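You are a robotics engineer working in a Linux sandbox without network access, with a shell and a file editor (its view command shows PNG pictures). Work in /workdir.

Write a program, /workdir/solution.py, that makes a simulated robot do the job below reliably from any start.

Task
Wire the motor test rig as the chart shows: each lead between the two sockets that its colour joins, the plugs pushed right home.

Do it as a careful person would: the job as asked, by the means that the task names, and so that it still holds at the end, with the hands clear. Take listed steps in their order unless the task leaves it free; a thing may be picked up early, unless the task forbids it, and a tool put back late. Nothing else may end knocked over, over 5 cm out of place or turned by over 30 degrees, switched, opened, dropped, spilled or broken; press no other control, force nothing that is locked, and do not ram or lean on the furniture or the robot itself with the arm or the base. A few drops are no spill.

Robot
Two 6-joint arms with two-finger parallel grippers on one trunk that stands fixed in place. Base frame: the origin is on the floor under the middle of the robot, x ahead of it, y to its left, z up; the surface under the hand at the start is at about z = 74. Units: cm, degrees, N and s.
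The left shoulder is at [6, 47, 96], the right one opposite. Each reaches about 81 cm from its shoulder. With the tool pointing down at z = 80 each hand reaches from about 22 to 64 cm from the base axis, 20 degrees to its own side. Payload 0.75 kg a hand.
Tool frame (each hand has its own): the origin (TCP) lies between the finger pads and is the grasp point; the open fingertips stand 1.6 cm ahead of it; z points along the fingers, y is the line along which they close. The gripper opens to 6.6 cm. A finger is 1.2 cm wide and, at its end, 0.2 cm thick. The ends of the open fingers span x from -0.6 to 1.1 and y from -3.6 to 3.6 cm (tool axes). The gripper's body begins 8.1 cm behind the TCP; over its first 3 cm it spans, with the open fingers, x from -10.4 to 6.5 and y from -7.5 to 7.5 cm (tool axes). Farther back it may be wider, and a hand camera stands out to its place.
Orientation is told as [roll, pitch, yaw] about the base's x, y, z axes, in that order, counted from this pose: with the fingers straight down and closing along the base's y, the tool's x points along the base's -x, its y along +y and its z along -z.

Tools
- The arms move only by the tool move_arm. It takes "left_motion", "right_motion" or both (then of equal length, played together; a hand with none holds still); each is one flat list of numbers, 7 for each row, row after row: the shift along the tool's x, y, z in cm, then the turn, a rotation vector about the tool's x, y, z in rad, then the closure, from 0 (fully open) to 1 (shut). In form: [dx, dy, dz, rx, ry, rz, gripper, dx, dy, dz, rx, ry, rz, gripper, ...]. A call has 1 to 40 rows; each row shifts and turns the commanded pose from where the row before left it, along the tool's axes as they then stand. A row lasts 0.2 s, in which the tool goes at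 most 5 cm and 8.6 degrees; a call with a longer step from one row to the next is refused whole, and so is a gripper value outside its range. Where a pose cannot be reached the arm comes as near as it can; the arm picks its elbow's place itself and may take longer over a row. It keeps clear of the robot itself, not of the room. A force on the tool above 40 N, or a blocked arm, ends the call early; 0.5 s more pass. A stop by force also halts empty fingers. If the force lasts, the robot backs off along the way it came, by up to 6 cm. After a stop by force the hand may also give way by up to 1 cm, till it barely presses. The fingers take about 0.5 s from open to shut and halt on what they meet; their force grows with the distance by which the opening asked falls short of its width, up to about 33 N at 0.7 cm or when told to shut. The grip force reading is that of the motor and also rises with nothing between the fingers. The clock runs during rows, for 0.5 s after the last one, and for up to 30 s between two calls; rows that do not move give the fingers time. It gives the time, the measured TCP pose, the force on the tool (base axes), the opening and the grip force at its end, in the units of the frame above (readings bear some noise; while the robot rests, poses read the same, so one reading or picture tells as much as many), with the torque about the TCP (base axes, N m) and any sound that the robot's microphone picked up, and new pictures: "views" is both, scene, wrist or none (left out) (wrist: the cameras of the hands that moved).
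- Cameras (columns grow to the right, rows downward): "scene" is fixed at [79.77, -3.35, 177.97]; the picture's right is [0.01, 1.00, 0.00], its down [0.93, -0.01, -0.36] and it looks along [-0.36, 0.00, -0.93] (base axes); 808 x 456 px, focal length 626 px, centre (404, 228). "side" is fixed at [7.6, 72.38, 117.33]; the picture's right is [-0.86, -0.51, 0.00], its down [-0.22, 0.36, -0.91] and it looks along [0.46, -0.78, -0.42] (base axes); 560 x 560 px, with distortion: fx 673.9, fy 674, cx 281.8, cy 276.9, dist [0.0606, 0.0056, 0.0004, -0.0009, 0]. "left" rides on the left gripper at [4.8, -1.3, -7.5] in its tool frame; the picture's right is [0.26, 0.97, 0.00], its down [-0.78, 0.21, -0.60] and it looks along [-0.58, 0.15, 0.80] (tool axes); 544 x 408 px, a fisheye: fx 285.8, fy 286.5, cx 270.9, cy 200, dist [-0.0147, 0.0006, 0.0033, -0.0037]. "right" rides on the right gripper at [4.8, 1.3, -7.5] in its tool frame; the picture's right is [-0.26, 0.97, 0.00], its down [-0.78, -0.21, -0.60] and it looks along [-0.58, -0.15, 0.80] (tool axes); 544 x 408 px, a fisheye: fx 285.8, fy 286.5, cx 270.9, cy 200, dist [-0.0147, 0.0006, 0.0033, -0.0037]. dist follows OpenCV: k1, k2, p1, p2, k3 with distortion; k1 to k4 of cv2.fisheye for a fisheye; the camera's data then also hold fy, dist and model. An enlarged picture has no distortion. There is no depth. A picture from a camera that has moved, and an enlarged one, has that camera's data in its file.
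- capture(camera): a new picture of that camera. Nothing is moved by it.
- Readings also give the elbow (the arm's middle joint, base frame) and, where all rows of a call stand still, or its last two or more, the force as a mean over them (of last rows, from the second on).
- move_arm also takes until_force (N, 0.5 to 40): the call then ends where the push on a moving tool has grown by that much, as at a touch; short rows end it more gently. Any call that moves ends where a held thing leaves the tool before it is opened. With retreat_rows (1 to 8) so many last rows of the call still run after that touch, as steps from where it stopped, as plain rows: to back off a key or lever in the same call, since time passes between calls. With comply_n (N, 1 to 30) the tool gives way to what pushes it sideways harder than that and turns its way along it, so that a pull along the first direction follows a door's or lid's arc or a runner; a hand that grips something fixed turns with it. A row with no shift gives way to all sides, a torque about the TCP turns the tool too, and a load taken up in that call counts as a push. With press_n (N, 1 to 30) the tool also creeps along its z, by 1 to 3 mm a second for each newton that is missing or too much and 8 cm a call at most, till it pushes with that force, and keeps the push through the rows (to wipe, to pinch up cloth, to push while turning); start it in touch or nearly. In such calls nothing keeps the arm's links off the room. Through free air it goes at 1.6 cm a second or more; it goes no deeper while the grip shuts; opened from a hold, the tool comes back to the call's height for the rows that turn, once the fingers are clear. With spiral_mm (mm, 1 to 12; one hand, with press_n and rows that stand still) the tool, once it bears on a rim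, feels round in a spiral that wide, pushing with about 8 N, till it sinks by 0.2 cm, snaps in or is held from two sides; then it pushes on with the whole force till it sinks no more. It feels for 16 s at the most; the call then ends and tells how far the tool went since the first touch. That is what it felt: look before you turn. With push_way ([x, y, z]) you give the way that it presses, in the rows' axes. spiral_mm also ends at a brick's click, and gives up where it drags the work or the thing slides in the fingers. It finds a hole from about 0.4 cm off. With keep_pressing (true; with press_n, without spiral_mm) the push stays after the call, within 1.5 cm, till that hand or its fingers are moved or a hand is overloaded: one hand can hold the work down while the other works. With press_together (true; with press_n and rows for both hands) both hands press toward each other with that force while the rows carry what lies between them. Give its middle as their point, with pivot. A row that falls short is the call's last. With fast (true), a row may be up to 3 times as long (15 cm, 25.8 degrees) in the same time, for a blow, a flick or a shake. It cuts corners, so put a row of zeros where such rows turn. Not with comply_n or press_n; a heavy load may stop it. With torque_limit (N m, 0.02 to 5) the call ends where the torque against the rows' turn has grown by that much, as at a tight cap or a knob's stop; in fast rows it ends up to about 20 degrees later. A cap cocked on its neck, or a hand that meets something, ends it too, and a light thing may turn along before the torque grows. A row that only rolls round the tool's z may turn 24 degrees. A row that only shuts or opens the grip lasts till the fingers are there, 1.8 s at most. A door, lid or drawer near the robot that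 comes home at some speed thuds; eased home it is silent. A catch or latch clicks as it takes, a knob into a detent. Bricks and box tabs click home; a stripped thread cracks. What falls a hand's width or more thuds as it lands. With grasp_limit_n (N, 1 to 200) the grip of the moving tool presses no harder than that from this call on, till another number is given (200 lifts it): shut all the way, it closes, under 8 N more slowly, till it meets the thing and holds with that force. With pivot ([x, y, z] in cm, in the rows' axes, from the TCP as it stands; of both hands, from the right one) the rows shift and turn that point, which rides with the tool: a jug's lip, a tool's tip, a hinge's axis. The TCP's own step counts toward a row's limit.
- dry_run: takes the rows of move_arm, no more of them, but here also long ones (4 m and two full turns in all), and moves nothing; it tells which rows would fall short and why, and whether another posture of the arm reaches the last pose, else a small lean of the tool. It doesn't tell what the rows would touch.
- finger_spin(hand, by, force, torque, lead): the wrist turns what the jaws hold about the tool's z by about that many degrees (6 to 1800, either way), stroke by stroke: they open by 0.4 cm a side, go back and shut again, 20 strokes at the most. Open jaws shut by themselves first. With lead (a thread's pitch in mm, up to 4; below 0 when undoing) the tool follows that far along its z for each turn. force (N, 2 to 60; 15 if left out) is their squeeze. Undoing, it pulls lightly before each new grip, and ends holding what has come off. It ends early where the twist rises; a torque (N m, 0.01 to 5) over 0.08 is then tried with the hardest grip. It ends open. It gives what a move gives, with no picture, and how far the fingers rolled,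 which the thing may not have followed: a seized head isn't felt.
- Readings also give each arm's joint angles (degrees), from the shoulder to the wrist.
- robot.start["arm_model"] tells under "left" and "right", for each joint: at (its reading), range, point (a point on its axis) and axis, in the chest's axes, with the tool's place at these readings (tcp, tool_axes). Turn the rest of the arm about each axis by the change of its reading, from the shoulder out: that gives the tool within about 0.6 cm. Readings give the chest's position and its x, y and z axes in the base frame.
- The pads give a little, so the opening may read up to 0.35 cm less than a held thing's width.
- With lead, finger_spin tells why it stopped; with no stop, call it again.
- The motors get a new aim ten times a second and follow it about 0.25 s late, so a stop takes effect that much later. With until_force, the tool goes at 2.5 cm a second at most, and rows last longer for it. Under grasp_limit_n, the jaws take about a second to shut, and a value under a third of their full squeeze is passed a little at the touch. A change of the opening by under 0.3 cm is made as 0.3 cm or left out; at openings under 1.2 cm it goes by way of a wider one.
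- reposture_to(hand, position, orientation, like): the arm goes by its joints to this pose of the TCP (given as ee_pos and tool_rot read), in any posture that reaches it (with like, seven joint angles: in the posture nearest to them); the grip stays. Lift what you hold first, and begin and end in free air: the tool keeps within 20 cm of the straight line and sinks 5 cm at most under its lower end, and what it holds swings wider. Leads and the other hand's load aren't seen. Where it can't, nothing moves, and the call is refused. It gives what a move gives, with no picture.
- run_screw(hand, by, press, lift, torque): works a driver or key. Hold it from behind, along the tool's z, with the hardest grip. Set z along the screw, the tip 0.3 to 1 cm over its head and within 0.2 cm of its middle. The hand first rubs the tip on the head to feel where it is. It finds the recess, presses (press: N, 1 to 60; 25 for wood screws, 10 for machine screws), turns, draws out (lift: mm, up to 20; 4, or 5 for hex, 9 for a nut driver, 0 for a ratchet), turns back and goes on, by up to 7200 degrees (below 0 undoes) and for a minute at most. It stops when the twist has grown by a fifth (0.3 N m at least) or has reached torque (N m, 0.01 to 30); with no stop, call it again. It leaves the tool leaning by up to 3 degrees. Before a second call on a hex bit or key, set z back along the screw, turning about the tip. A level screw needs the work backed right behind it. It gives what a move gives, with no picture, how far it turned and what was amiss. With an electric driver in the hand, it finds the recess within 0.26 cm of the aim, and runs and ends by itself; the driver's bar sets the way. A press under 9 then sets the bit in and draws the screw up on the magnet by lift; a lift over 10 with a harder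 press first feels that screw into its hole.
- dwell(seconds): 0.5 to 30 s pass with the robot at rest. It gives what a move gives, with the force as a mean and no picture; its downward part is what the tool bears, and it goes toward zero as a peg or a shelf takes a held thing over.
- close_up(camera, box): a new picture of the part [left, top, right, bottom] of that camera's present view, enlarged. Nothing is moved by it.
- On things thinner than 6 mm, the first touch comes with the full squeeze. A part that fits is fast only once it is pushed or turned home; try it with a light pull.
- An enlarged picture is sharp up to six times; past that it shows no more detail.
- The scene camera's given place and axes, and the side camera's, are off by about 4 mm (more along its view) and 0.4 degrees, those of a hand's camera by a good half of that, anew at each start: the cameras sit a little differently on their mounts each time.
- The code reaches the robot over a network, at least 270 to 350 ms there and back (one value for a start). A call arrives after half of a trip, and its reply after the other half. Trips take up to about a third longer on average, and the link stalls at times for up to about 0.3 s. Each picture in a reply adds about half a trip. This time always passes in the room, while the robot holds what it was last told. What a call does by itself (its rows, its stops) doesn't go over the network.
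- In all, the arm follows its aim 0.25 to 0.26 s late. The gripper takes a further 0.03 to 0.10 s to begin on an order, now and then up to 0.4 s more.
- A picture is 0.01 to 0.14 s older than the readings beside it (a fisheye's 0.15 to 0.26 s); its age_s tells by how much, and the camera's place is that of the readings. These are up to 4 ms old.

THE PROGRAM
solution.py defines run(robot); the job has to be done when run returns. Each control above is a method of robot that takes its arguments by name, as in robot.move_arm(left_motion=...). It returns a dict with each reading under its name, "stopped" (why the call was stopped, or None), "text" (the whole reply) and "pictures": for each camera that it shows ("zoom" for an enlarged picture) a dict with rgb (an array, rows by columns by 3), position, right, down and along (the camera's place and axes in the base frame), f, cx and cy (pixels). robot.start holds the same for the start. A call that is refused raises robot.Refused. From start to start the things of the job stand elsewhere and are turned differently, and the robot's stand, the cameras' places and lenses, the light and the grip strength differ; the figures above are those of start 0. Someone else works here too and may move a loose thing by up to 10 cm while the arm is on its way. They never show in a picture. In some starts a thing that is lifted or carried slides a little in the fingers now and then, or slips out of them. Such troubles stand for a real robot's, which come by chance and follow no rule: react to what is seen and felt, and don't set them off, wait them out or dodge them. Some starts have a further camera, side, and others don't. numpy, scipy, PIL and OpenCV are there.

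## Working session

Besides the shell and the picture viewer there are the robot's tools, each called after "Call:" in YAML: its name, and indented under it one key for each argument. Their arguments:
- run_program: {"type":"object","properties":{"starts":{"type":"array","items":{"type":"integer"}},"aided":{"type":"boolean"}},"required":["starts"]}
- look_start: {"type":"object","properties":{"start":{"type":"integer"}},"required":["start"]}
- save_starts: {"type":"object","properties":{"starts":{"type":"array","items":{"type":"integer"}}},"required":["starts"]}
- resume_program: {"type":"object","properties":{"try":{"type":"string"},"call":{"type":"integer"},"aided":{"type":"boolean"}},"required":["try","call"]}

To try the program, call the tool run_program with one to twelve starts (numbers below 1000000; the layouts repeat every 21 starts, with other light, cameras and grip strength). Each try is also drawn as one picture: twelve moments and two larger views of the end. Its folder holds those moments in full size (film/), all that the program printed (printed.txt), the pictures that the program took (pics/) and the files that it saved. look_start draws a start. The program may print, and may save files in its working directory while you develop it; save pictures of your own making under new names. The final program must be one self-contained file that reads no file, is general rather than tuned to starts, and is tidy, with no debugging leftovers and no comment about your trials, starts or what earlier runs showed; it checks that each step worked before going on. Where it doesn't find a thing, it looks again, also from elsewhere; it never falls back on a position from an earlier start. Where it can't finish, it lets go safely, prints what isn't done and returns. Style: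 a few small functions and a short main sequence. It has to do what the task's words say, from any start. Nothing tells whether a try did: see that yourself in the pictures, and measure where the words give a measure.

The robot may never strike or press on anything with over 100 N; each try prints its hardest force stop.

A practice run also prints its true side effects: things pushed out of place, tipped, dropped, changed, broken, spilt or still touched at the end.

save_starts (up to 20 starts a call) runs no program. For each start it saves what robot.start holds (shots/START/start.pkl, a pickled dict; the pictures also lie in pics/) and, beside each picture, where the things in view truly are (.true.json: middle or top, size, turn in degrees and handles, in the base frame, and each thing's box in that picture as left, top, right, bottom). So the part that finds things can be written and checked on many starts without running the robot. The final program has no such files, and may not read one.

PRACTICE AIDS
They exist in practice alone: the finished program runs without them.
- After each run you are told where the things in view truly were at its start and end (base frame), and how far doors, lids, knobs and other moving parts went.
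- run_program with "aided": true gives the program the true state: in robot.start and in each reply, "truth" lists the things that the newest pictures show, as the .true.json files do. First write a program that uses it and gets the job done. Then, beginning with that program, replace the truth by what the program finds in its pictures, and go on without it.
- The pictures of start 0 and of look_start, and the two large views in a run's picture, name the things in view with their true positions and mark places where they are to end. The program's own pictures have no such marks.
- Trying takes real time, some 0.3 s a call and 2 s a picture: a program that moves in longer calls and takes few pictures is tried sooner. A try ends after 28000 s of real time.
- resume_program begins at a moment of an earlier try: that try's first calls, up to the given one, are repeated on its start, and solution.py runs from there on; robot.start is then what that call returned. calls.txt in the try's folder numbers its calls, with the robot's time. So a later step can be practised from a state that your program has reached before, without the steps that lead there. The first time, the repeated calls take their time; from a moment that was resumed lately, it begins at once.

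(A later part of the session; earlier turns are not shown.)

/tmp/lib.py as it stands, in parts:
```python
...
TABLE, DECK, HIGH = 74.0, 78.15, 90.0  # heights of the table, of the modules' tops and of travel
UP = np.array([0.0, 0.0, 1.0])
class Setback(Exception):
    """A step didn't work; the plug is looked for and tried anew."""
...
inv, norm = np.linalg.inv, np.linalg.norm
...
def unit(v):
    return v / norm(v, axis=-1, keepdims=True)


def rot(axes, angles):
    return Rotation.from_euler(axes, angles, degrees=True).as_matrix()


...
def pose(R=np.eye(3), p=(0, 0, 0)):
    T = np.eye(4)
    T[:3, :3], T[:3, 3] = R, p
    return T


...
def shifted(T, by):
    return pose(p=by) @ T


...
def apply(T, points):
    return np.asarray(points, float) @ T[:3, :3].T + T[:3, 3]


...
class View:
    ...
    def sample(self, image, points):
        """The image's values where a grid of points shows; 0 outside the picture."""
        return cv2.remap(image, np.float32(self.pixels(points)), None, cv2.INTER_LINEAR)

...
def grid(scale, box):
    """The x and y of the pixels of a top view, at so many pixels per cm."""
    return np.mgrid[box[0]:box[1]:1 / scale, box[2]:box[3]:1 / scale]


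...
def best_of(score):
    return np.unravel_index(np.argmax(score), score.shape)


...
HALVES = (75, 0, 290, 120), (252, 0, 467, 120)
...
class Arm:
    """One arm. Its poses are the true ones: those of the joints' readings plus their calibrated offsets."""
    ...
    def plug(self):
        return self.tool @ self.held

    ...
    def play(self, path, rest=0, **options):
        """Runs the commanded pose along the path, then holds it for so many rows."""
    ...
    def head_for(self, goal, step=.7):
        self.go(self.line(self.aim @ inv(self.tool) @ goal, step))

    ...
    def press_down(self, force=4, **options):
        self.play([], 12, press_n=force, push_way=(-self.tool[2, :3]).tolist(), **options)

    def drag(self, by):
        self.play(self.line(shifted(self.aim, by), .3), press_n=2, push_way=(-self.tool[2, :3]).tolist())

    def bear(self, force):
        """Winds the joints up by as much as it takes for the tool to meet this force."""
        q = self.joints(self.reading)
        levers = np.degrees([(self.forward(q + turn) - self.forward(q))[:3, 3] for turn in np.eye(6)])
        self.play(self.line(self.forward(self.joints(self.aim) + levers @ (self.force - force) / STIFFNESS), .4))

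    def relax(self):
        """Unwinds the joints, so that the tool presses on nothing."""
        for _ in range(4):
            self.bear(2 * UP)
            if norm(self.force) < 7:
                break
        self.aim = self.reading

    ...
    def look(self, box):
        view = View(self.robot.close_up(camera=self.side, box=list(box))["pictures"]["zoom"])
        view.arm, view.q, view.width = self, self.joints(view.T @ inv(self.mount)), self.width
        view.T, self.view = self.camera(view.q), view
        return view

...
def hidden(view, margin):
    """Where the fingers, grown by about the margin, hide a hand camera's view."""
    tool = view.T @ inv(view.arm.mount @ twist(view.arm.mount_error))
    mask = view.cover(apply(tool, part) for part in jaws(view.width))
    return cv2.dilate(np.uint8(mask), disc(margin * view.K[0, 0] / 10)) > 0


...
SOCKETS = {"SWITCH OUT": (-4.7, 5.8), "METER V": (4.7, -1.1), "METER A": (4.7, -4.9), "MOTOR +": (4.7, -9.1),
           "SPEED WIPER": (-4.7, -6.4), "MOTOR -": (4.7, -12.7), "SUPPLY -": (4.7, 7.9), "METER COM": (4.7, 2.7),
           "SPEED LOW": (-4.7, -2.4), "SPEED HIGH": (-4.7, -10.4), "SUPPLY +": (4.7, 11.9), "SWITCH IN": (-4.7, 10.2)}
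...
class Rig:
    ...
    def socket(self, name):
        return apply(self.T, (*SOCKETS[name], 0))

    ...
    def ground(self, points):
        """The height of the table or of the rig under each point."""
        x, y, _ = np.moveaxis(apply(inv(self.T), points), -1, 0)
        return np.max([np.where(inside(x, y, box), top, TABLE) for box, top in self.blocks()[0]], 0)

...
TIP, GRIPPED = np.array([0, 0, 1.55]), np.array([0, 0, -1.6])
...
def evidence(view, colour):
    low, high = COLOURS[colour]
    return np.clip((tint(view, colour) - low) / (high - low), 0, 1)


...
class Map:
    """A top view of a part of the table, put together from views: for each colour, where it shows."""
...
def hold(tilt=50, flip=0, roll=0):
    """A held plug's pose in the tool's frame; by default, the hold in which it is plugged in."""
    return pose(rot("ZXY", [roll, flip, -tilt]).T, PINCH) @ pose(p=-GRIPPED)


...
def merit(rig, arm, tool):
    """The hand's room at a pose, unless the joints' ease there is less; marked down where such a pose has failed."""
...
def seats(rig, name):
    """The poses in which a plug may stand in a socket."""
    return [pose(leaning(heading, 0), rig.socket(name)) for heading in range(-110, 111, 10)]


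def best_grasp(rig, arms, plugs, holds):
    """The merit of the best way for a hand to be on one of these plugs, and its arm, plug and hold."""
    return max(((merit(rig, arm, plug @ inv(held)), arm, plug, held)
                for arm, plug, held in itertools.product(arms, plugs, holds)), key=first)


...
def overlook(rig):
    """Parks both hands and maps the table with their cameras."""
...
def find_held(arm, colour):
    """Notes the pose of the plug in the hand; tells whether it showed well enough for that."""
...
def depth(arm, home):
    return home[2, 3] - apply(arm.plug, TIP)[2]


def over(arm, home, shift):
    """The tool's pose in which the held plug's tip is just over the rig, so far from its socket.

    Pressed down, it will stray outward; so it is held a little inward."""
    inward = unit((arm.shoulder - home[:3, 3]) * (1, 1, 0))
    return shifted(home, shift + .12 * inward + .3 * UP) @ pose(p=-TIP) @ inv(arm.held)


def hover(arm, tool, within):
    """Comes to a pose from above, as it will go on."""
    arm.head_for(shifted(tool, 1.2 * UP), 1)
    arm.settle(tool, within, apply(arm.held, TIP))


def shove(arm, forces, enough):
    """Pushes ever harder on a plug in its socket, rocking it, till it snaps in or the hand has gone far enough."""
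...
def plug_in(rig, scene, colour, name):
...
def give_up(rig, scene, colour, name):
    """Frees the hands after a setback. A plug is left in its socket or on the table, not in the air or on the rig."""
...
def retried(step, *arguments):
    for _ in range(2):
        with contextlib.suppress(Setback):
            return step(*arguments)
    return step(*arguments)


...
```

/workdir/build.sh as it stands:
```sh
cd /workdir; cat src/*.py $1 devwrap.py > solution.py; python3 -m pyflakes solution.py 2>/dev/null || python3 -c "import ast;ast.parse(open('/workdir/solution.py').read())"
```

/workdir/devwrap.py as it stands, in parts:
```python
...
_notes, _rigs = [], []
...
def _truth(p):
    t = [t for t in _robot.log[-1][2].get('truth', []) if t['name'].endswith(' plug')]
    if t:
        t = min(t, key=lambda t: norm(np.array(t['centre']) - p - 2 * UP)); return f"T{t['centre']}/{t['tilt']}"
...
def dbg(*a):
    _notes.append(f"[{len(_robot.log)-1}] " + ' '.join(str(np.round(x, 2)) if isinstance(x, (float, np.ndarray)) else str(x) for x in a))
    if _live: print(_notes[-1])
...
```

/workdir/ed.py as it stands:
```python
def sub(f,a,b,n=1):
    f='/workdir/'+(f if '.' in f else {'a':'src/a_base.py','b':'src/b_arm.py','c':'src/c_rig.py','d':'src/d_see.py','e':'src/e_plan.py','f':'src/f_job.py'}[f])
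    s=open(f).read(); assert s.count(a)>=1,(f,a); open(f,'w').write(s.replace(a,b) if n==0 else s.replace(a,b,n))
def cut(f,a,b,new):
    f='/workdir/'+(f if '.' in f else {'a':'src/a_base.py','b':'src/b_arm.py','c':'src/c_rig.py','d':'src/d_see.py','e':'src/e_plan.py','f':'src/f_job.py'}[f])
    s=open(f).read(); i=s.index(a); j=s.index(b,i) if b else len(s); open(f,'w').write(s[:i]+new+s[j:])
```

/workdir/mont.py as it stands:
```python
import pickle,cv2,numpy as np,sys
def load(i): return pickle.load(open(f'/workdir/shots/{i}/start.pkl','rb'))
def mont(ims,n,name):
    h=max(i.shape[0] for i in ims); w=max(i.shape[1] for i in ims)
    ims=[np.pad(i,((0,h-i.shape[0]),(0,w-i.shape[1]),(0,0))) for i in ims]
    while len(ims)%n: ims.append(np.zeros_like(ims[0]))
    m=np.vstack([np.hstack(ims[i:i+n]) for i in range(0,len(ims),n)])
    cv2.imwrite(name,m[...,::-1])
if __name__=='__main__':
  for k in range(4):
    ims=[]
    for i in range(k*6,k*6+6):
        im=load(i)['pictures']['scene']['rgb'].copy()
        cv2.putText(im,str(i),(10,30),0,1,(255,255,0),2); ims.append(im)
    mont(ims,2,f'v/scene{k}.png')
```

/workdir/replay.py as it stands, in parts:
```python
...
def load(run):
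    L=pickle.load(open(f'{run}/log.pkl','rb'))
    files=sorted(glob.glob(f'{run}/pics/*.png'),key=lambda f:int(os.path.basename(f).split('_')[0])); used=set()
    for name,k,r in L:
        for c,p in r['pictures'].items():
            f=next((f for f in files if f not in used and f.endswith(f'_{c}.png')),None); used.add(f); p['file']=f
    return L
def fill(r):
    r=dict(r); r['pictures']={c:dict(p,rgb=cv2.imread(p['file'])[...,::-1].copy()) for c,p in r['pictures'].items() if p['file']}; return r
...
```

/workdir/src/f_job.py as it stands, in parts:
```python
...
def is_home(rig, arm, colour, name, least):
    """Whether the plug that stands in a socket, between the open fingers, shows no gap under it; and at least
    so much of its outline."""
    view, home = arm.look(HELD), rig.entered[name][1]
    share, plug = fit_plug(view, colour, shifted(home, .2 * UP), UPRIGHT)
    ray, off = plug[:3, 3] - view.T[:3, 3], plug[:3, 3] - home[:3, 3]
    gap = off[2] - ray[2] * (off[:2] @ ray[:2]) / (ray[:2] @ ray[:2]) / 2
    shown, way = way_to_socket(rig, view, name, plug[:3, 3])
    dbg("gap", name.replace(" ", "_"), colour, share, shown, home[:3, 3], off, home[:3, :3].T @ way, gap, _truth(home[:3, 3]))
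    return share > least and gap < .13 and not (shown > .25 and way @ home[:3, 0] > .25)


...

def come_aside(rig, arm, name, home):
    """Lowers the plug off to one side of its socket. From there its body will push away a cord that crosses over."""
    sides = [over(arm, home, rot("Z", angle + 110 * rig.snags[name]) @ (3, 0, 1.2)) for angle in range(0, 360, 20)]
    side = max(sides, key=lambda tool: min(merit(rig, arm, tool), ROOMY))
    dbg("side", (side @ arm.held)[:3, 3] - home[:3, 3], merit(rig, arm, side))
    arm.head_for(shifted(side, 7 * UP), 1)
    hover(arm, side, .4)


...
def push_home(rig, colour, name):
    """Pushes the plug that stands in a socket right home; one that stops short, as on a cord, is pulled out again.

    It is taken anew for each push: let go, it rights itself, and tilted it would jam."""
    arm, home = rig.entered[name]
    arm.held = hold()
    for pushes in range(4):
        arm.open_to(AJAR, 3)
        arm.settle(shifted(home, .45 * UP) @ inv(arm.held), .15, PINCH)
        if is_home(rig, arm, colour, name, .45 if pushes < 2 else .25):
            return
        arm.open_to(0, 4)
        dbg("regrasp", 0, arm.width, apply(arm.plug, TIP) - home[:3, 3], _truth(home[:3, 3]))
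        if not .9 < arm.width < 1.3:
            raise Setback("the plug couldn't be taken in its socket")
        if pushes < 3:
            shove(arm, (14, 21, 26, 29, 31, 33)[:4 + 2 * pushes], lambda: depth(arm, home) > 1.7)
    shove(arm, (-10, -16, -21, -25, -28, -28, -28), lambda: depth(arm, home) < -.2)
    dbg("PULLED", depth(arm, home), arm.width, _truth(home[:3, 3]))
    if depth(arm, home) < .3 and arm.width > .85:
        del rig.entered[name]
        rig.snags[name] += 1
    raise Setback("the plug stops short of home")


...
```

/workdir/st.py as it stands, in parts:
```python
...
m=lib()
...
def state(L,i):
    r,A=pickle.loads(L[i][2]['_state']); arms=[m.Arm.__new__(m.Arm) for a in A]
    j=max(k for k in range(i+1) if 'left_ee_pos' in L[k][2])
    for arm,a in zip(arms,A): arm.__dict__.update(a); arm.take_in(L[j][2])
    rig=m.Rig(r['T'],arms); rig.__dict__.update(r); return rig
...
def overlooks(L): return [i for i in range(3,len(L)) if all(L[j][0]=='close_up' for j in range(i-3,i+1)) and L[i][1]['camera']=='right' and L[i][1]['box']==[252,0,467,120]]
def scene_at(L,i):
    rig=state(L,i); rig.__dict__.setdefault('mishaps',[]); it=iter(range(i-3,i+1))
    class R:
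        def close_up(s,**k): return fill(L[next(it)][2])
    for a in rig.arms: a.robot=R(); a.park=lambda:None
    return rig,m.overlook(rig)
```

```bash
cd /workdir && cp -r src old/src_031 && cat ed.py && python3 - <<'E'
from ed import *
sub('f','''    return share > least and gap < .13 and not (shown > .25 and way @ home[:3, 0] > .25)''','''    return share > least and gap < .13 and not (shown > .25 and way @ home[:3, 0] > .17)''')
sub('f','''def come_aside(''','''def wring(rig, arm, home):
    """Turns a plug to and fro in its socket while bearing on it; a cord that is caught under it works its way out."""
    turns = {angle: home @ pose(rot("Z", angle)) @ inv(home) for angle in range(-25, 26, 5)}
    free = [angle for angle in turns if abs(angle) <= 5 or merit(rig, arm, turns[angle] @ arm.tool) > .2]
    angles = [*range(0, max(free), 5), *range(max(free), min(free), -5), *range(min(free), 1, 5)]
    for force in (14, 20, 24):
        arm.bear(force * UP)
    for _ in range(3):
        arm.play([turns[angle] @ arm.aim for angle in angles])
        dbg("  wrung", min(free), max(free), apply(arm.plug, TIP), arm.force, arm.snaps, _truth(arm.plug[:3, 3] - UP))
        arm.bear(24 * UP)
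    arm.relax()


def come_aside(''')
sub('f','''            shove(arm, (14, 21, 26, 29, 31, 33)[:4 + 2 * pushes], lambda: depth(arm, home) > 1.7)
''','''            shove(arm, (14, 21, 26, 29, 31, 33)[:4 + 2 * pushes], lambda: depth(arm, home) > 1.7)
            if pushes:
                wring(rig, arm, home)
''')
E
cat > x_trap.py <<'E'

# ---- experiment: forced traps
_force = {}
def _cords(rig, scene, name):
    x, y = grid(5, (-2.6, 2.7) * 2)
    best = None
    for z in (.15, .6, 1.1):
        P = rig.socket(name) + np.dstack([x, y, 0 * x + z])
        far = np.min([norm((P - rig.socket(n))[..., :2], axis=2) for n in rig.plugged], 0) > 1.6
        for colour in {'green', 'blue'} & set(rig.plugged.values()):
            ev = np.min([np.max([v.sample(np.float32(evidence(v, colour) * ~hidden(v, .2)), P) for v in scene.views if v.arm is a], 0) for a in rig.arms], 0)
            r = np.hypot(x, y); ok = (ev > .7) & far
            if ok.sum() > 2:
                at = best_of(-r - 99 * ~ok)
                if best is None or r[at] < best[0]: best = (r[at], np.array([x[at], y[at], 0]), z, colour)
    return best
def enter(arm, colour, home, doubt):
    rig = _rigs[-1]
    d = _force.pop('d', None)
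    if d is not None and norm(d) > .3:
        for extra in (.8, .6, .45):
            s = d + extra * unit(d)
            if rig.ground(home[:3, 3] + s + .3 * unit(d)) == DECK: break
        else: s = None
        if s is not None:
            arm.head_for(shifted(over(arm, home, s), 3 * UP), 1)
            hover(arm, over(arm, home, s), .15)
            arm.press_down(2)
            arm.drag((home[:3, 3] - apply(arm.plug, TIP)) * (1, 1, 0) * 1.05)
            arm.relax()
            miss = (home[:3, 3] - apply(arm.plug, TIP)) * (1, 1, 0)
            if norm(miss) > .25: arm.drag(miss); arm.relax()
            dbg('dragged', s, apply(arm.plug, TIP) - home[:3, 3], _truth(home[:3, 3]))
            doubt = 6
        else: hover(arm, over(arm, home, 0), .1)
    else:
        hover(arm, over(arm, home, 0), .1)
    arm.press_down(6, spiral_mm=doubt)
    dbg("spiral", apply(arm.plug, TIP) - home[:3, 3], arm.force, _truth(home[:3, 3]))
    shove(arm, (14, 20), lambda: not .45 < depth(arm, home) < 1.7)
    sunk, strayed = depth(arm, home) > .6, norm((apply(arm.plug, TIP) - home[:3, 3])[:2]) > .35
    if sunk and strayed and not (find_held(arm, colour) and arm.plug[2, 2] < -.99):
        raise Setback("the plug toppled in the fingers")
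    return sunk
def run(robot):
    arms = [Arm(robot, side) for side in ("left", "right")]
    rig = retried(survey, robot, arms)
    todo = [('green', 'METER COM'), ('green', 'SPEED LOW'), ('blue', None), ('blue', None), ('yellow', None), ('yellow', None)]
    for colour, name in todo:
        scene = overlook(rig); c = None
        if name is None:
            opts = [(_cords(rig, scene, n), n) for n in SOCKETS if n not in rig.entered]
            opts = [(c[0] if c else 9, n, c) for c, n in opts if best_grasp(rig, rig.arms, seats(rig, n), [hold()])[0] > .45]
            if min(opts, key=first)[0] > 3 and colour == 'yellow': return
            _, name, c = min(opts, key=first)
            dbg('TARGET', name, c)
        for attempt in range(2):
            try:
                rig.tried = []; _force.clear()
                if c: _force['d'] = c[1]
                plug_in(rig, scene, colour, name); break
            except Setback as setback:
                dbg("SETBACK", setback); rig.mishaps += rig.tried[-1:]; rig.snags[name] = 0
                give_up(rig, scene, colour, name); scene = overlook(rig)
                if 'short of home' in str(setback): break
        if len(_robot.log) > 560: return
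E
sh build.sh x_trap.py; cat t_fake.py | head -60
```

```text
def sub(f,a,b,n=1):
    f='/workdir/'+(f if '.' in f else {'a':'src/a_base.py','b':'src/b_arm.py','c':'src/c_rig.py','d':'src/d_see.py','e':'src/e_plan.py','f':'src/f_job.py'}[f])
    s=open(f).read(); assert s.count(a)>=1,(f,a); open(f,'w').write(s.replace(a,b) if n==0 else s.replace(a,b,n))
def cut(f,a,b,new):
    f='/workdir/'+(f if '.' in f else {'a':'src/a_base.py','b':'src/b_arm.py','c':'src/c_rig.py','d':'src/d_see.py','e':'src/e_plan.py','f':'src/f_job.py'}[f])
    s=open(f).read(); i=s.index(a); j=s.index(b,i) if b else len(s); open(f,'w').write(s[:i]+new+s[j:])
from st import *
m.dbg=lambda *a:print(*[np.round(x,2) if isinstance(x,(float,np.ndarray)) else x for x in a]); m._truth=lambda p:''
L=load('runs/029_start9'); i=480
rig=state(L,i); rig.entered={}; rig.snags=dict.fromkeys(m.SOCKETS,1); arm=rig.arms[1]
class R:
    Refused=KeyError
    def move_arm(s,**k):
        T=s.T
        for r in np.reshape(k['right_motion'],(-1,7)): T=T@m.twist(np.r_[r[3:6],r[:3]])
        if 'press_n' in k: T=m.shifted(T,(-1.3 if 'spiral_mm' in k else -.3)*m.UP); 
        s.T=T
        return dict(right_tool_rot=m.Rotation.from_matrix(T[:3,:3]@m.DOWN).as_euler('xyz',True),right_ee_pos=T[:3,3],right_gripper_width=1.04,right_wrist_force=[0,0,2],text='',stopped=None)
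    def close_up(s,**k): return fill(L[next(s.it)][2])
arm.robot=R(); arm.robot.T=arm.aim=arm.reading; arm.robot.it=iter([480,480,485,500,513,525,536,536])
try:
    m.insert(rig,arm,'green','METER COM'); m.push_home(rig,'green','METER COM')
except m.Setback as e: print('SETBACK',e)
print(rig.entered.keys(),rig.snags['METER COM'])
rig.entered['METER COM']=arm,m.pose(m.leaning(10,0),(54.35,-12.06,78.13)); arm.robot.it=iter([500,513,525,536,536])
try: m.push_home(rig,'green','METER COM')
except m.Setback as e: print('SETBACK',e)
print(rig.entered.keys(),rig.snags['METER COM'])
```

```bash
cd /workdir && cat st.py && python3 t_fake.py 2>&1 | tail -22 | cut -c1-140; cat > t_tmp.py <<'E'
from st import *
import time
m.dbg=lambda *a:None; m._truth=lambda p:''
L=load('runs/031_start26')
idx=[i for i,l in enumerate(L) if l[0]=='close_up' and tuple(l[1]['box']) in [tuple(h) for h in m.HALVES] and 685<i<697]
print(idx)
rig=state(L,idx[-1]+1)
views=[]
for i in idx:
    arm=rig.arms[L[i][1]['camera']=='right']
    class R:
        def close_up(s,**k): return fill(L[i][2])
    arm.robot=R(); views.append(arm.look(m.HALVES[0]))
scene=m.Map(rig,views,(21,68,-45,55))
t=time.time()
for n in m.SOCKETS:
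    if n not in rig.plugged: print(n,m._cords(rig,scene,n))
print(time.time()-t)
E
python3 t_tmp.py
```

```text
from replay import *
from mont import mont
m=lib()
class Dummy: start={}
def state(L,i):
    r,A=pickle.loads(L[i][2]['_state']); arms=[m.Arm.__new__(m.Arm) for a in A]
    j=max(k for k in range(i+1) if 'left_ee_pos' in L[k][2])
    for arm,a in zip(arms,A): arm.__dict__.update(a); arm.take_in(L[j][2])
    rig=m.Rig(r['T'],arms); rig.__dict__.update(r); return rig
def view(L,i):
    rig=state(L,i); arm=rig.arms[L[i][1]['camera']=='right']
    class R:
        def close_up(s,**k): return fill(L[i][2])
    arm.robot=R(); return rig,arm,arm.look((0,0,1,1))
def draw(v,Ts,col=((255,255,255),(0,255,255))):
    im=v.rgb.copy()
    for T,c in zip(Ts,col):
        p,n=m.outline(v,T,[m.BODY,m.PIN,m.TAIL])
        for q in v.pixels(m.apply(T,p)): cv2.circle(im,tuple(np.int32(q*8)),4,c,-1,shift=3)
    return im
def truth(L,i,col): return [t for t in L[i][2].get('truth',[]) if t['name']==col+' plug']
def overlooks(L): return [i for i in range(3,len(L)) if all(L[j][0]=='close_up' for j in range(i-3,i+1)) and L[i][1]['camera']=='right' and L[i][1]['box']==[252,0,467,120]]
def scene_at(L,i):
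    rig=state(L,i); rig.__dict__.setdefault('mishaps',[]); it=iter(range(i-3,i+1))
    class R:
        def close_up(s,**k): return fill(L[next(it)][2])
    for a in rig.arms: a.robot=R(); a.park=lambda:None
    return rig,m.overlook(rig)
  bear 14 [ 53.63 -12.54  75.24] [0 0 2] False 
settle 1 [-0.01 -0.08  0.  ] [ 0.02  0.04 -0.09]
gap METER_COM green 0.52 0.32 [ 54.35 -12.06  78.13] [-0.1  -0.02  0.19] [0.4  0.03 0.  ] 0.17 
regrasp 0 1.04 [ 0.01  0.08 -1.1 ] 
  bear 14 [ 53.6  -12.53  75.23] [0 0 2] False 
  wrung -5 5 [ 50.07 -15.14  68.24] [0 0 2] 0 
  wrung -5 5 [ 48.52 -16.29  65.67] [0 0 2] 0 
  wrung -5 5 [ 46.96 -17.44  63.32] [0 0 2] 0 
settle 2 [ 0.01 -0.01 -0.04] [-0.01  0.02  0.01]
gap METER_COM green 0.53 0.31 [ 54.35 -12.06  78.13] [-0.09 -0.02  0.19] [0.41 0.04 0.  ] 0.17 
regrasp 0 1.04 [-0.01  0.01 -1.06] 
  bear 14 [ 53.58 -12.6   75.27] [0 0 2] False 
  wrung -5 5 [ 50.06 -15.2   68.29] [0 0 2] 0 
  wrung -5 5 [ 48.51 -16.35  65.73] [0 0 2] 0 
  wrung -5 5 [ 46.95 -17.5   63.38] [0 0 2] 0 
settle 2 [ 0.01 -0.01 -0.04] [-0.01  0.02  0.01]
gap METER_COM green 0.52 0.3 [ 54.35 -12.06  78.13] [-0.12 -0.02  0.23] [0.46 0.06 0.  ] 0.21 
regrasp 0 1.04 [-0.01  0.01 -1.06] 
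  bear -10 [ 55.06 -11.54  78.9 ] [0 0 2] False 
PULLED -0.77 1.04 
SETBACK the plug stops short of home
dict_keys([]) 2
[688, 689, 690, 691]Traceback (most recent call last):
  File "/workdir/t_tmp.py", line 17, in <module>
    if n not in rig.plugged: print(n,m._cords(rig,scene,n))
                                     ^^^^^^^^
AttributeError: module 'sol' has no attribute '_cords'
```

```bash
cd /workdir && grep -n "def lib" -A8 replay.py; sed -i 's/^m.dbg=lambda \*a:None; m._truth=lambda p:..$/exec(open("x_trap.py").read(), m.__dict__); m.dbg=lambda *a:None/' t_tmp.py; python3 t_tmp.py
```

```text
25:def lib():
26-    m=types.ModuleType('sol'); src=''.join(open(f).read() for f in sorted(glob.glob('/workdir/src/*.py')))
27-    open('/tmp/lib.py','w').write(src); exec(compile(src,'/tmp/lib.py','exec'),m.__dict__); m.dbg=lambda *a:None; return m
28-np.set_printoptions(suppress=True,precision=2,linewidth=200)
[688, 689, 690, 691]
METER V None
SPEED HIGH None
SWITCH IN None
0.66060471534729
```

```bash
cd /workdir && sed -i 's/for z in (.15, .6, 1.1):/for z in (.15, .6, 1.1, 1.6):/' x_trap.py && cat > t_tmp.py <<'E'
from st import *
exec(open("x_trap.py").read(), m.__dict__); m.dbg=lambda *a:None
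for run in (22,25,26,27,30,31,35,36,37,39,41):
    L=load(f'runs/031_start{run}')
    out=[]
    for i in overlooks(L):
        rig=state(L,i)
        if len(rig.plugged) in (4,8):
            rig,scene=scene_at(L,i)
            out.append([(n,round(c[0],1),c[2],c[3]) for n in m.SOCKETS if n not in rig.plugged and (c:=m._cords(rig,scene,n))])
    print(run,out)
E
python3 t_tmp.py
```

```text
22 [[('MOTOR -', np.float64(1.8), 1.1, 'blue')], [('SUPPLY +', np.float64(2.3), 1.6, 'green')]]
25 [[('MOTOR -', np.float64(1.3), 1.6, 'blue')], []]
26 [[], []]
27 [[('MOTOR -', np.float64(1.4), 0.15, 'blue')], []]
30 [[], []]
31 [[], []]
35 [[], [('SUPPLY +', np.float64(3.1), 0.6, 'green')]]
36 [[('MOTOR -', np.float64(0.0), 0.15, 'blue')], [('MOTOR -', np.float64(0.0), 0.15, 'blue')], [('METER V', np.float64(2.6), 0.15, 'green')]]
37 [[('MOTOR -', np.float64(1.4), 0.15, 'blue'), ('SPEED HIGH', np.float64(1.3), 0.6, 'blue')], [('MOTOR -', np.float64(0.0), 1.6, 'blue'), ('SPEED HIGH', np.float64(1.3), 1.6, 'blue')], [('MOTOR -', np.float64(0.2), 1.1, 'blue'), ('SPEED HIGH', np.float64(1.4), 0.6, 'blue')], [('SPEED HIGH', np.float64(1.4), 1.6, 'blue')]]
39 [[('MOTOR -', np.float64(2.2), 0.15, 'blue')], [('SPEED HIGH', np.float64(2.2), 1.6, 'blue')]]
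41 [[('SPEED HIGH', np.float64(1.8), 1.6, 'blue')], [('SPEED HIGH', np.float64(1.7), 1.6, 'blue')]]
```

```bash
cd /workdir && python3 - <<'E'
from ed import *
cut('x_trap.py',"    todo = [('green'","        for attempt in range(2):",'''    todo = [('blue', 'MOTOR +'), ('blue', 'SPEED WIPER')]; spare = ['yellow', 'yellow', 'red', 'red']; green = [('green', 'METER COM'), ('green', 'SPEED LOW')]
    while True:
        scene = overlook(rig); c = None
        if not todo:
            opts = [(_cords(rig, scene, n), n) for n in SOCKETS if n not in rig.entered and not rig.tried_once.get(n)]
            opts = [(c[0] if c else 9, n, c) for c, n in opts if best_grasp(rig, rig.arms, seats(rig, n), [hold()])[0] > .45]
            r, name, c = min(opts, key=first)
            if r < 3 and spare:
                colour = spare.pop(0); rig.tried_once[name] = 1
                dbg('TARGET', name, c)
            elif green and len(_robot.log) < 300 and not any(n in rig.entered for _, n in green): todo, green, c = green, [], None
            else: return
        if todo: colour, name = todo.pop(0)
''')
sub('x_trap.py',"    rig = retried(survey, robot, arms)\n","    rig = retried(survey, robot, arms); rig.tried_once = {}\n")
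sub('x_trap.py',"> 560","> 400")
E
sh build.sh x_trap.py
```

```text
(no output)
```

Call:
run_program:
  starts: [1,4,6,15,16,18,20,22,27,36,37,41]
  aided: true

```text
start 1: the program ran to its end; ended at 739 s after 412 calls; force stops 1, the hardest at 40 N; side effects: none; picture: runs/032_start1/film.png
truly, at the start (base frame, cm): red lead middle [61.2, 43.5, 74.2]; red plug middle [51.3, 38.3, 74.6], turned -51.0 degrees; red plug middle [53.9, 35.0, 74.6], turned -51.0 degrees; yellow lead middle [46.6, 29.8, 74.2]; yellow plug middle [35.7, 27.3, 74.6], turned -67.0 degrees; yellow plug middle [37.3, 23.4, 74.6], turned -67.0 degrees; green lead middle [54.7, 14.5, 74.2]; green plug middle [44.5, 19.1, 74.6], turned -104.0 degrees; green plug middle [43.5, 15.1, 74.6], turned -104.0 degrees; blue lead middle [40.0, -17.9, 74.2]; blue plug middle [33.8, -11.9, 74.6], turned -63.0 degrees; blue plug middle [35.7, -15.7, 74.6], turned -63.0 degrees; black lead middle [44.7, -39.8, 74.2]; black plug middle [36.6, -32.1, 74.6], turned -123.0 degrees; black plug middle [34.3, -35.6, 74.6], turned -123.0 degrees
truly, at the end (base frame, cm): red lead middle [61.2, 43.5, 74.2]; red plug middle [51.3, 38.3, 74.6], turned -51.0 degrees; red plug middle [53.9, 35.0, 74.6], turned -51.0 degrees; yellow lead middle [46.0, -4.4, 79.9]; yellow plug middle [34.8, -13.1, 74.7], turned -42.0 degrees; yellow plug middle [54.0, -10.0, 79.3], turned -120.0 degrees; green lead middle [54.7, 14.7, 74.2]; green plug middle [44.5, 19.1, 74.6], turned -104.0 degrees; green plug middle [43.8, 16.1, 74.6], turned -105.0 degrees; blue lead middle [51.3, -10.3, 81.0]; blue plug middle [44.6, -11.6, 79.3], turned 79.0 degrees; blue plug middle [54.0, -14.2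, 79.3], turned -111.0 degrees; black lead middle [44.7, -39.8, 74.2]; black plug middle [36.6, -32.1, 74.6], turned -123.0 degrees; black plug middle [34.3, -35.6, 74.6], turned -123.0 degrees

start 4: the program ran to its end; ended at 653 s after 328 calls; force stops 0; side effects: none; picture: runs/032_start4/film.png
truly, at the start (base frame, cm): red lead middle [45.7, 15.6, 74.2]; red plug middle [34.7, 17.0, 74.6], turned -90.0 degrees; red plug middle [34.7, 12.8, 74.6], turned -90.0 degrees; yellow lead middle [65.4, 22.9, 74.2]; yellow plug middle [54.5, 20.4, 74.6], turned -66.0 degrees; yellow plug middle [56.1, 16.5, 74.6], turned -66.0 degrees; green lead middle [58.1, 10.8, 74.2]; green plug middle [47.1, 12.8, 74.6], turned -90.0 degrees; green plug middle [47.1, 8.7, 74.6], turned -90.0 degrees; blue lead middle [43.1, -27.4, 74.2]; blue plug middle [34.3, -20.1, 74.6], turned -105.0 degrees; blue plug middle [33.2, -24.1, 74.6], turned -105.0 degrees; black lead middle [70.4, -43.2, 74.2]; black plug middle [59.4, -41.3, 74.6], turned -89.0 degrees; black plug middle [59.5, -45.5, 74.6], turned -89.0 degrees
truly, at the end (base frame, cm): red lead middle [45.7, 15.6, 74.2]; red plug middle [34.7, 17.0, 74.6], turned -90.0 degrees; red plug middle [34.7, 12.8, 74.6], turned -90.0 degrees; yellow lead middle [53.1, -24.1, 77.7]; yellow plug middle [52.0, -10.1, 75.8], turned 0.0 degrees; yellow plug middle [54.0, -22.8, 79.3], turned -169.0 degrees; green lead middle [58.1, 10.8, 74.2]; green plug middle [47.1, 12.8, 74.6], turned -91.0 degrees; green plug middle [47.1, 8.6, 74.6], turned -90.0 degrees; blue lead middle [49.8, -22.1, 79.5]; blue plug middle [54.0, -19.2, 79.3], turned -32.0 degrees; blue plug middle [44.6, -16.6, 79.3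], turned -64.0 degrees; black lead middle [70.4, -43.2, 74.2]; black plug middle [59.4, -41.3, 74.6], turned -89.0 degrees; black plug middle [59.5, -45.5, 74.6], turned -89.0 degrees

start 6: the program ran to its end; ended at 628 s after 339 calls; force stops 2, the hardest at 40 N; side effects: none; picture: runs/032_start6/film.png
truly, at the start (base frame, cm): red lead middle [47.1, 15.8, 74.2]; red plug middle [37.6, 21.9, 74.6], turned -112.0 degrees; red plug middle [36.1, 18.0, 74.6], turned -112.0 degrees; yellow lead middle [67.5, 27.7, 74.3]; yellow plug middle [58.9, 28.9, 74.6], turned -114.0 degrees; yellow plug middle [57.2, 25.1, 74.6], turned -114.0 degrees; green lead middle [61.4, 19.0, 74.2]; green plug middle [50.2, 18.8, 74.6], turned -78.0 degrees; green plug middle [51.0, 14.7, 74.6], turned -78.0 degrees; blue lead middle [40.6, -19.7, 74.2]; blue plug middle [32.5, -13.6, 74.6], turned -68.0 degrees; blue plug middle [34.1, -17.5, 74.6], turned -68.0 degrees; black lead middle [55.8, -36.7, 74.2]; black plug middle [44.7, -34.8, 74.6], turned -89.0 degrees; black plug middle [44.8, -39.0, 74.6], turned -89.0 degrees
truly, at the end (base frame, cm): red lead middle [47.1, 15.8, 74.2]; red plug middle [37.6, 21.9, 74.6], turned -112.0 degrees; red plug middle [36.1, 18.0, 74.6], turned -112.0 degrees; yellow lead middle [39.9, -12.5, 76.6]; yellow plug middle [38.7, 3.2, 74.6], turned 169.0 degrees; yellow plug middle [35.1, -26.5, 74.6], turned -64.0 degrees; green lead middle [61.3, 19.0, 74.2]; green plug middle [50.1, 18.7, 74.6], turned -79.0 degrees; green plug middle [51.0, 14.6, 74.6], turned -78.0 degrees; blue lead middle [49.8, -16.4, 82.2]; blue plug middle [44.6, -11.6, 79.3], turned -122.0 degrees; blue plug middle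 [54.0, -14.2, 79.3], turned -87.0 degrees; black lead middle [55.8, -36.7, 74.2]; black plug middle [44.7, -34.8, 74.6], turned -89.0 degrees; black plug middle [44.8, -39.0, 74.6], turned -89.0 degrees

start 15: the program ran to its end; ended at 562 s after 309 calls; force stops 0; side effects: none; picture: runs/032_start15/film.png
truly, at the start (base frame, cm): red lead middle [51.6, 27.0, 74.2]; red plug middle [42.2, 33.1, 74.6], turned -112.0 degrees; red plug middle [40.6, 29.2, 74.6], turned -112.0 degrees; yellow lead middle [48.0, 9.6, 74.2]; yellow plug middle [38.5, 15.6, 74.6], turned -112.0 degrees; yellow plug middle [36.9, 11.7, 74.6], turned -112.0 degrees; green lead middle [45.2, 7.6, 74.5]; green plug middle [35.4, 6.3, 74.6], turned -93.0 degrees; green plug middle [35.2, 2.1, 74.6], turned -93.0 degrees; blue lead middle [47.0, -27.0, 75.0]; blue plug middle [36.1, -28.0, 74.6], turned -69.0 degrees; blue plug middle [37.7, -31.9, 74.6], turned -69.0 degrees; black lead middle [58.1, -33.9, 74.2]; black plug middle [47.0, -32.0, 74.6], turned -89.0 degrees; black plug middle [47.1, -36.2, 74.6], turned -89.0 degrees
truly, at the end (base frame, cm): red lead middle [51.6, 27.0, 74.2]; red plug middle [42.2, 33.1, 74.6], turned -112.0 degrees; red plug middle [40.6, 29.2, 74.6], turned -112.0 degrees; yellow lead middle [51.1, -10.2, 82.1]; yellow plug middle [40.7, 3.0, 75.9], turned -156.0 degrees; yellow plug middle [54.0, -22.8, 79.3], turned -76.0 degrees; green lead middle [45.3, 4.5, 75.9]; green plug middle [35.5, 5.5, 74.6], turned -107.0 degrees; green plug middle [35.1, 2.0, 74.6], turned -89.0 degrees; blue lead middle [52.1, -20.3, 81.7]; blue plug middle [54.0, -19.2, 79.3], turned -33.0 degrees; blue plug middle [44.6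, -16.6, 79.3], turned 52.0 degrees; black lead middle [58.1, -33.9, 74.2]; black plug middle [47.0, -32.3, 74.6], turned -86.0 degrees; black plug middle [47.1, -36.2, 74.6], turned -89.0 degrees

start 16: the program ran to its end; ended at 779 s after 410 calls; force stops 0; side effects: none; picture: runs/032_start16/film.png
truly, at the start (base frame, cm): red lead middle [46.7, 17.1, 74.2]; red plug middle [36.0, 20.5, 74.6], turned -97.0 degrees; red plug middle [35.5, 16.3, 74.6], turned -97.0 degrees; yellow lead middle [58.2, 15.9, 74.3]; yellow plug middle [48.6, 21.5, 74.6], turned -110.0 degrees; yellow plug middle [47.0, 17.7, 74.6], turned -107.0 degrees; green lead middle [44.1, 5.3, 76.7]; green plug middle [34.9, 1.2, 74.6], turned -61.0 degrees; green plug middle [37.0, -2.4, 74.6], turned -61.0 degrees; blue lead middle [41.9, -25.8, 74.2]; blue plug middle [35.1, -17.7, 74.6], turned -87.0 degrees; blue plug middle [35.3, -21.9, 74.6], turned -87.0 degrees; black lead middle [65.1, -38.5, 74.2]; black plug middle [54.0, -36.5, 74.6], turned -87.0 degrees; black plug middle [54.2, -40.7, 74.6], turned -87.0 degrees
truly, at the end (base frame, cm): red lead middle [46.3, 15.4, 74.2]; red plug middle [35.9, 20.2, 74.6], turned -114.0 degrees; red plug middle [35.5, 16.3, 74.6], turned -101.0 degrees; yellow lead middle [55.7, -9.8, 80.2]; yellow plug middle [50.8, 7.1, 75.1], turned 167.0 degrees; yellow plug middle [54.0, -22.8, 79.3], turned -62.0 degrees; green lead middle [48.8, -5.6, 83.3]; green plug middle [44.6, -12.6, 79.3], turned -157.0 degrees; green plug middle [54.0, -7.4, 79.3], turned -41.0 degrees; blue lead middle [50.3, -20.3, 81.8]; blue plug middle [44.6, -16.6, 79.3], turned -150.0 degrees; blue plug middle [54.0, -19.2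, 79.3], turned -30.0 degrees; black lead middle [65.1, -38.5, 74.2]; black plug middle [54.0, -36.5, 74.6], turned -87.0 degrees; black plug middle [54.2, -40.7, 74.6], turned -87.0 degrees; wiring chart middle [79.8, -14.9, 87.3], turned -87.0 degrees

start 18: the program ran to its end; ended at 752 s after 389 calls; force stops 0; side effects: none; picture: runs/032_start18/film.png
truly, at the start (base frame, cm): red lead middle [44.6, 25.4, 74.2]; red plug middle [35.8, 31.2, 74.6], turned -125.0 degrees; red plug middle [33.4, 27.7, 74.6], turned -125.0 degrees; yellow lead middle [57.9, 14.6, 74.2]; yellow plug middle [49.0, 21.5, 74.6], turned -117.0 degrees; yellow plug middle [47.1, 17.7, 74.6], turned -117.0 degrees; green lead middle [43.8, 8.3, 74.2]; green plug middle [32.8, 10.6, 74.6], turned -91.0 degrees; green plug middle [32.7, 6.4, 74.6], turned -91.0 degrees; blue lead middle [41.0, -25.5, 74.2]; blue plug middle [32.8, -17.5, 74.6], turned -103.0 degrees; blue plug middle [31.9, -21.6, 74.6], turned -103.0 degrees; black lead middle [51.6, -38.4, 74.2]; black plug middle [42.8, -31.4, 74.6], turned -118.0 degrees; black plug middle [40.9, -35.1, 74.6], turned -118.0 degrees
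truly, at the end (base frame, cm): red lead middle [44.6, 25.4, 74.2]; red plug middle [35.8, 31.2, 74.6], turned -125.0 degrees; red plug middle [33.4, 27.7, 74.6], turned -125.0 degrees; yellow lead middle [46.7, -19.8, 80.4]; yellow plug middle [44.6, -8.3, 78.5], turned 5.0 degrees; yellow plug middle [44.6, -20.6, 79.3], turned 99.0 degrees; green lead middle [43.8, 8.2, 74.2]; green plug middle [32.8, 10.6, 74.6], turned -92.0 degrees; green plug middle [32.7, 6.4, 74.6], turned -91.0 degrees; blue lead middle [48.1, -23.3, 80.7]; blue plug middle [54.0, -19.2, 79.3], turned -110.0 degrees; blue plug middle [44.6, -16.6, 79.3], turned -66.0 degrees; black lead middle [51.6, -38.4, 74.2]; black plug middle [42.8, -31.4, 74.6], turned -118.0 degrees; black plug middle [40.9, -35.1, 74.6], turned -118.0 degrees

start 20: the program ran to its end; ended at 746 s after 400 calls; force stops 1, the hardest at 40 N; side effects: none; picture: runs/032_start20/film.png
truly, at the start (base frame, cm): red lead middle [68.6, 37.5, 74.2]; red plug middle [57.4, 38.4, 74.6], turned -84.0 degrees; red plug middle [57.9, 34.2, 74.6], turned -84.0 degrees; yellow lead middle [47.7, 25.4, 74.2]; yellow plug middle [36.9, 22.5, 74.6], turned -64.0 degrees; yellow plug middle [38.7, 18.7, 74.6], turned -64.0 degrees; green lead middle [44.4, 11.0, 74.6]; green plug middle [37.0, 8.6, 74.6], turned -106.0 degrees; green plug middle [35.8, 4.6, 74.6], turned -106.0 degrees; blue lead middle [61.9, -27.4, 74.3]; blue plug middle [57.4, -25.6, 74.6], turned -52.0 degrees; blue plug middle [59.8, -28.9, 74.6], turned -54.0 degrees; black lead middle [48.6, -27.2, 74.2]; black plug middle [37.4, -27.7, 74.6], turned -77.0 degrees; black plug middle [38.3, -31.8, 74.6], turned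 -77.0 degrees
truly, at the end (base frame, cm): red lead middle [68.6, 37.5, 74.2]; red plug middle [57.4, 38.4, 74.6], turned -84.0 degrees; red plug middle [57.9, 34.2, 74.6], turned -84.0 degrees; yellow lead middle [46.3, -20.4, 77.7]; yellow plug middle [46.6, -3.9, 77.3], turned 18.0 degrees; yellow plug middle [46.4, -32.4, 74.6], turned 66.0 degrees; green lead middle [44.3, 10.9, 74.6]; green plug middle [37.0, 8.6, 74.6], turned -108.0 degrees; green plug middle [35.8, 4.6, 74.6], turned -107.0 degrees; blue lead middle [49.6, -14.5, 83.0]; blue plug middle [54.0, -14.2, 79.3], turned -86.0 degrees; blue plug middle [44.6, -11.6, 79.3], turned 8.0 degrees; black lead middle [48.4, -26.8, 74.2]; black plug middle [37.4, -27.7, 74.6], turned -77.0 degrees; black plug middle [38.3, -31.8, 74.6], turned -77.0 degrees

start 22: the program ran to its end; ended at 826 s after 437 calls; force stops 0; side effects: none; picture: runs/032_start22/film.png
truly, at the start (base frame, cm): red lead middle [61.2, 43.5, 74.2]; red plug middle [51.3, 38.3, 74.6], turned -51.0 degrees; red plug middle [53.9, 35.0, 74.6], turned -51.0 degrees; yellow lead middle [46.6, 29.8, 74.2]; yellow plug middle [35.7, 27.3, 74.6], turned -67.0 degrees; yellow plug middle [37.3, 23.4, 74.6], turned -67.0 degrees; green lead middle [54.7, 14.5, 74.2]; green plug middle [44.5, 19.1, 74.6], turned -104.0 degrees; green plug middle [43.5, 15.1, 74.6], turned -104.0 degrees; blue lead middle [40.0, -17.9, 74.2]; blue plug middle [33.8, -11.9, 74.6], turned -63.0 degrees; blue plug middle [35.7, -15.7, 74.6], turned -63.0 degrees; black lead middle [44.7, -39.8, 74.2]; black plug middle [36.6, -32.1, 74.6], turned -123.0 degrees; black plug middle [34.3, -35.6, 74.6], turned -123.0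 degrees
truly, at the end (base frame, cm): red lead middle [61.2, 43.5, 74.2]; red plug middle [51.3, 38.3, 74.6], turned -51.0 degrees; red plug middle [53.9, 35.0, 74.6], turned -51.0 degrees; yellow lead middle [43.0, -5.1, 78.6]; yellow plug middle [36.5, -4.9, 74.7], turned -40.0 degrees; yellow plug middle [39.1, 0.7, 74.6], turned 164.0 degrees; green lead middle [54.7, 14.5, 74.2]; green plug middle [44.5, 19.1, 74.6], turned -104.0 degrees; green plug middle [43.5, 15.0, 74.6], turned -104.0 degrees; blue lead middle [49.4, -11.0, 80.3]; blue plug middle [44.6, -11.6, 79.3], turned -140.0 degrees; blue plug middle [54.0, -14.2, 79.3], turned -91.0 degrees; black lead middle [44.7, -39.8, 74.2]; black plug middle [36.6, -32.1, 74.6], turned -123.0 degrees; black plug middle [34.3, -35.6, 74.6], turned -123.0 degrees

start 27: the program ran to its end; ended at 785 s after 421 calls; force stops 0; side effects: none; picture: runs/032_start27/film.png
truly, at the start (base frame, cm): red lead middle [47.1, 15.8, 74.2]; red plug middle [37.6, 21.9, 74.6], turned -112.0 degrees; red plug middle [36.1, 18.0, 74.6], turned -112.0 degrees; yellow lead middle [67.5, 27.7, 74.3]; yellow plug middle [58.9, 29.0, 74.6], turned -114.0 degrees; yellow plug middle [57.2, 25.1, 74.6], turned -114.0 degrees; green lead middle [61.4, 19.0, 74.2]; green plug middle [50.1, 18.8, 74.6], turned -78.0 degrees; green plug middle [51.0, 14.7, 74.6], turned -78.0 degrees; blue lead middle [40.6, -19.7, 74.2]; blue plug middle [32.5, -13.6, 74.6], turned -68.0 degrees; blue plug middle [34.1, -17.5, 74.6], turned -68.0 degrees; black lead middle [55.8, -36.7, 74.2]; black plug middle [44.7, -34.8, 74.6], turned -89.0 degrees; black plug middle [44.8, -39.0, 74.6], turned -89.0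 degrees
truly, at the end (base frame, cm): red lead middle [47.4, 15.4, 74.2]; red plug middle [38.5, 21.6, 74.6], turned -114.0 degrees; red plug middle [36.1, 18.0, 74.6], turned -112.0 degrees; yellow lead middle [48.8, -5.8, 80.2]; yellow plug middle [48.1, 10.2, 76.1], turned 113.0 degrees; yellow plug middle [54.0, -17.8, 79.3], turned 14.0 degrees; green lead middle [57.2, 9.9, 77.9]; green plug middle [50.8, 17.3, 74.7], turned -137.0 degrees; green plug middle [59.8, 15.9, 74.6], turned 97.0 degrees; blue lead middle [50.2, -16.0, 82.3]; blue plug middle [44.6, -11.6, 79.3], turned -97.0 degrees; blue plug middle [54.0, -14.2, 79.3], turned -88.0 degrees; black lead middle [55.8, -36.7, 74.2]; black plug middle [44.7, -34.8, 74.6], turned -89.0 degrees; black plug middle [44.8, -39.0, 74.6], turned -89.0 degrees

start 36: the program ran to its end; ended at 866 s after 448 calls; force stops 0; side effects: none; picture: runs/032_start36/film.png
truly, at the start (base frame, cm): red lead middle [51.6, 27.0, 74.2]; red plug middle [42.2, 33.1, 74.6], turned -112.0 degrees; red plug middle [40.6, 29.2, 74.6], turned -112.0 degrees; yellow lead middle [48.0, 9.6, 74.2]; yellow plug middle [38.5, 15.6, 74.6], turned -112.0 degrees; yellow plug middle [36.9, 11.7, 74.6], turned -112.0 degrees; green lead middle [45.2, 7.6, 74.5]; green plug middle [35.4, 6.3, 74.6], turned -93.0 degrees; green plug middle [35.2, 2.1, 74.6], turned -93.0 degrees; blue lead middle [47.0, -27.0, 75.0]; blue plug middle [36.2, -28.0, 74.6], turned -69.0 degrees; blue plug middle [37.7, -31.9, 74.6], turned -69.0 degrees; black lead middle [58.1, -33.9, 74.2]; black plug middle [47.0, -32.0, 74.6], turned -89.0 degrees; black plug middle [47.1, -36.2, 74.6], turned -89.0 degrees
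truly, at the end (base frame, cm): red lead middle [51.6, 27.0, 74.2]; red plug middle [42.2, 33.1, 74.6], turned -112.0 degrees; red plug middle [40.6, 29.2, 74.6], turned -112.0 degrees; yellow lead middle [53.9, -11.0, 82.9]; yellow plug middle [54.0, -2.2, 79.3], turned -108.0 degrees; yellow plug middle [54.0, -22.8, 79.3], turned -75.0 degrees; green lead middle [50.7, -7.1, 81.4]; green plug middle [54.0, -7.4, 79.4], turned -119.0 degrees; green plug middle [44.6, -12.6, 79.3], turned 16.0 degrees; blue lead middle [53.4, -20.9, 81.5]; blue plug middle [54.0, -19.2, 79.3], turned -88.0 degrees; blue plug middle [44.6, -16.6, 79.4], turned -84.0 degrees; black lead middle [58.1, -33.9, 74.2]; black plug middle [47.0, -32.0, 74.6], turned -88.0 degrees; black plug middle [47.1, -36.2, 74.6], turned -89.0 degrees; wiring chart middle [79.8, -12.6, 87.3], turned -97.0 degrees

start 37: the program ran to its end; ended at 568 s after 304 calls; force stops 0; side effects: none; picture: runs/032_start37/film.png
truly, at the start (base frame, cm): red lead middle [46.7, 17.1, 74.2]; red plug middle [36.0, 20.5, 74.6], turned -97.0 degrees; red plug middle [35.5, 16.3, 74.6], turned -97.0 degrees; yellow lead middle [58.2, 15.9, 74.3]; yellow plug middle [48.6, 21.5, 74.6], turned -110.0 degrees; yellow plug middle [47.0, 17.7, 74.6], turned -107.0 degrees; green lead middle [44.1, 5.3, 76.7]; green plug middle [34.9, 1.2, 74.6], turned -61.0 degrees; green plug middle [37.0, -2.4, 74.6], turned -61.0 degrees; blue lead middle [41.9, -25.8, 74.2]; blue plug middle [35.1, -17.7, 74.6], turned -87.0 degrees; blue plug middle [35.3, -21.9, 74.6], turned -87.0 degrees; black lead middle [65.1, -38.5, 74.2]; black plug middle [54.0, -36.5, 74.6], turned -87.0 degrees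; black plug middle [54.2, -40.7, 74.6], turned -87.0 degrees; wiring chart middle [79.8, -14.9, 87.3], turned -87.0 degrees
truly, at the end (base frame, cm): red lead middle [46.7, 17.1, 74.2]; red plug middle [36.0, 20.5, 74.6], turned -97.0 degrees; red plug middle [35.5, 16.3, 74.6], turned -97.0 degrees; yellow lead middle [58.2, 15.9, 74.3]; yellow plug middle [48.6, 21.5, 74.6], turned -110.0 degrees; yellow plug middle [47.0, 17.7, 74.6], turned -107.0 degrees; green lead middle [49.2, -5.1, 83.5]; green plug middle [44.6, -12.6, 79.3], turned -113.0 degrees; green plug middle [54.0, -7.4, 79.3], turned -39.0 degrees; blue lead middle [51.5, -12.9, 83.4]; blue plug middle [44.6, -16.6, 79.3], turned 114.0 degrees; blue plug middle [54.0, -19.2, 79.3], turned -129.0 degrees; black lead middle [65.1, -38.5, 74.2]; black plug middle [54.0, -36.5, 74.6], turned -87.0 degrees; black plug middle [54.2, -40.7, 74.6], turned -87.0 degrees

start 41: the program ran to its end; ended at 778 s after 404 calls; force stops 2, the hardest at 45 N; side effects: none; picture: runs/032_start41/film.png
truly, at the start (base frame, cm): red lead middle [68.6, 37.5, 74.2]; red plug middle [57.4, 38.4, 74.6], turned -84.0 degrees; red plug middle [57.9, 34.3, 74.6], turned -84.0 degrees; yellow lead middle [47.7, 25.4, 74.2]; yellow plug middle [36.9, 22.5, 74.6], turned -64.0 degrees; yellow plug middle [38.7, 18.7, 74.6], turned -64.0 degrees; green lead middle [44.3, 11.0, 74.6]; green plug middle [37.0, 8.6, 74.6], turned -106.0 degrees; green plug middle [35.8, 4.6, 74.6], turned -106.0 degrees; blue lead middle [61.9, -27.3, 74.3]; blue plug middle [57.4, -25.6, 74.6], turned -52.0 degrees; blue plug middle [59.8, -28.9, 74.6], turned -54.0 degrees; black lead middle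 [48.6, -27.2, 74.2]; black plug middle [37.4, -27.7, 74.6], turned -77.0 degrees; black plug middle [38.3, -31.8, 74.6], turned -77.0 degrees
truly, at the end (base frame, cm): red lead middle [68.6, 37.5, 74.2]; red plug middle [57.4, 38.4, 74.6], turned -84.0 degrees; red plug middle [57.9, 34.3, 74.6], turned -84.0 degrees; yellow lead middle [49.8, -11.0, 83.8]; yellow plug middle [44.6, -15.6, 79.3], turned 6.0 degrees; yellow plug middle [44.5, -7.7, 79.9], turned -173.0 degrees; green lead middle [44.3, 11.0, 74.6]; green plug middle [36.9, 8.5, 74.6], turned -103.0 degrees; green plug middle [35.8, 4.6, 74.6], turned -106.0 degrees; blue lead middle [48.7, -15.1, 81.5]; blue plug middle [54.0, -14.2, 79.3], turned -88.0 degrees; blue plug middle [44.6, -11.6, 79.3], turned -98.0 degrees; black lead middle [48.5, -26.9, 74.2]; black plug middle [37.4, -27.7, 74.6], turned -77.0 degrees; black plug middle [38.3, -31.8, 74.6], turned -77.0 degrees
```

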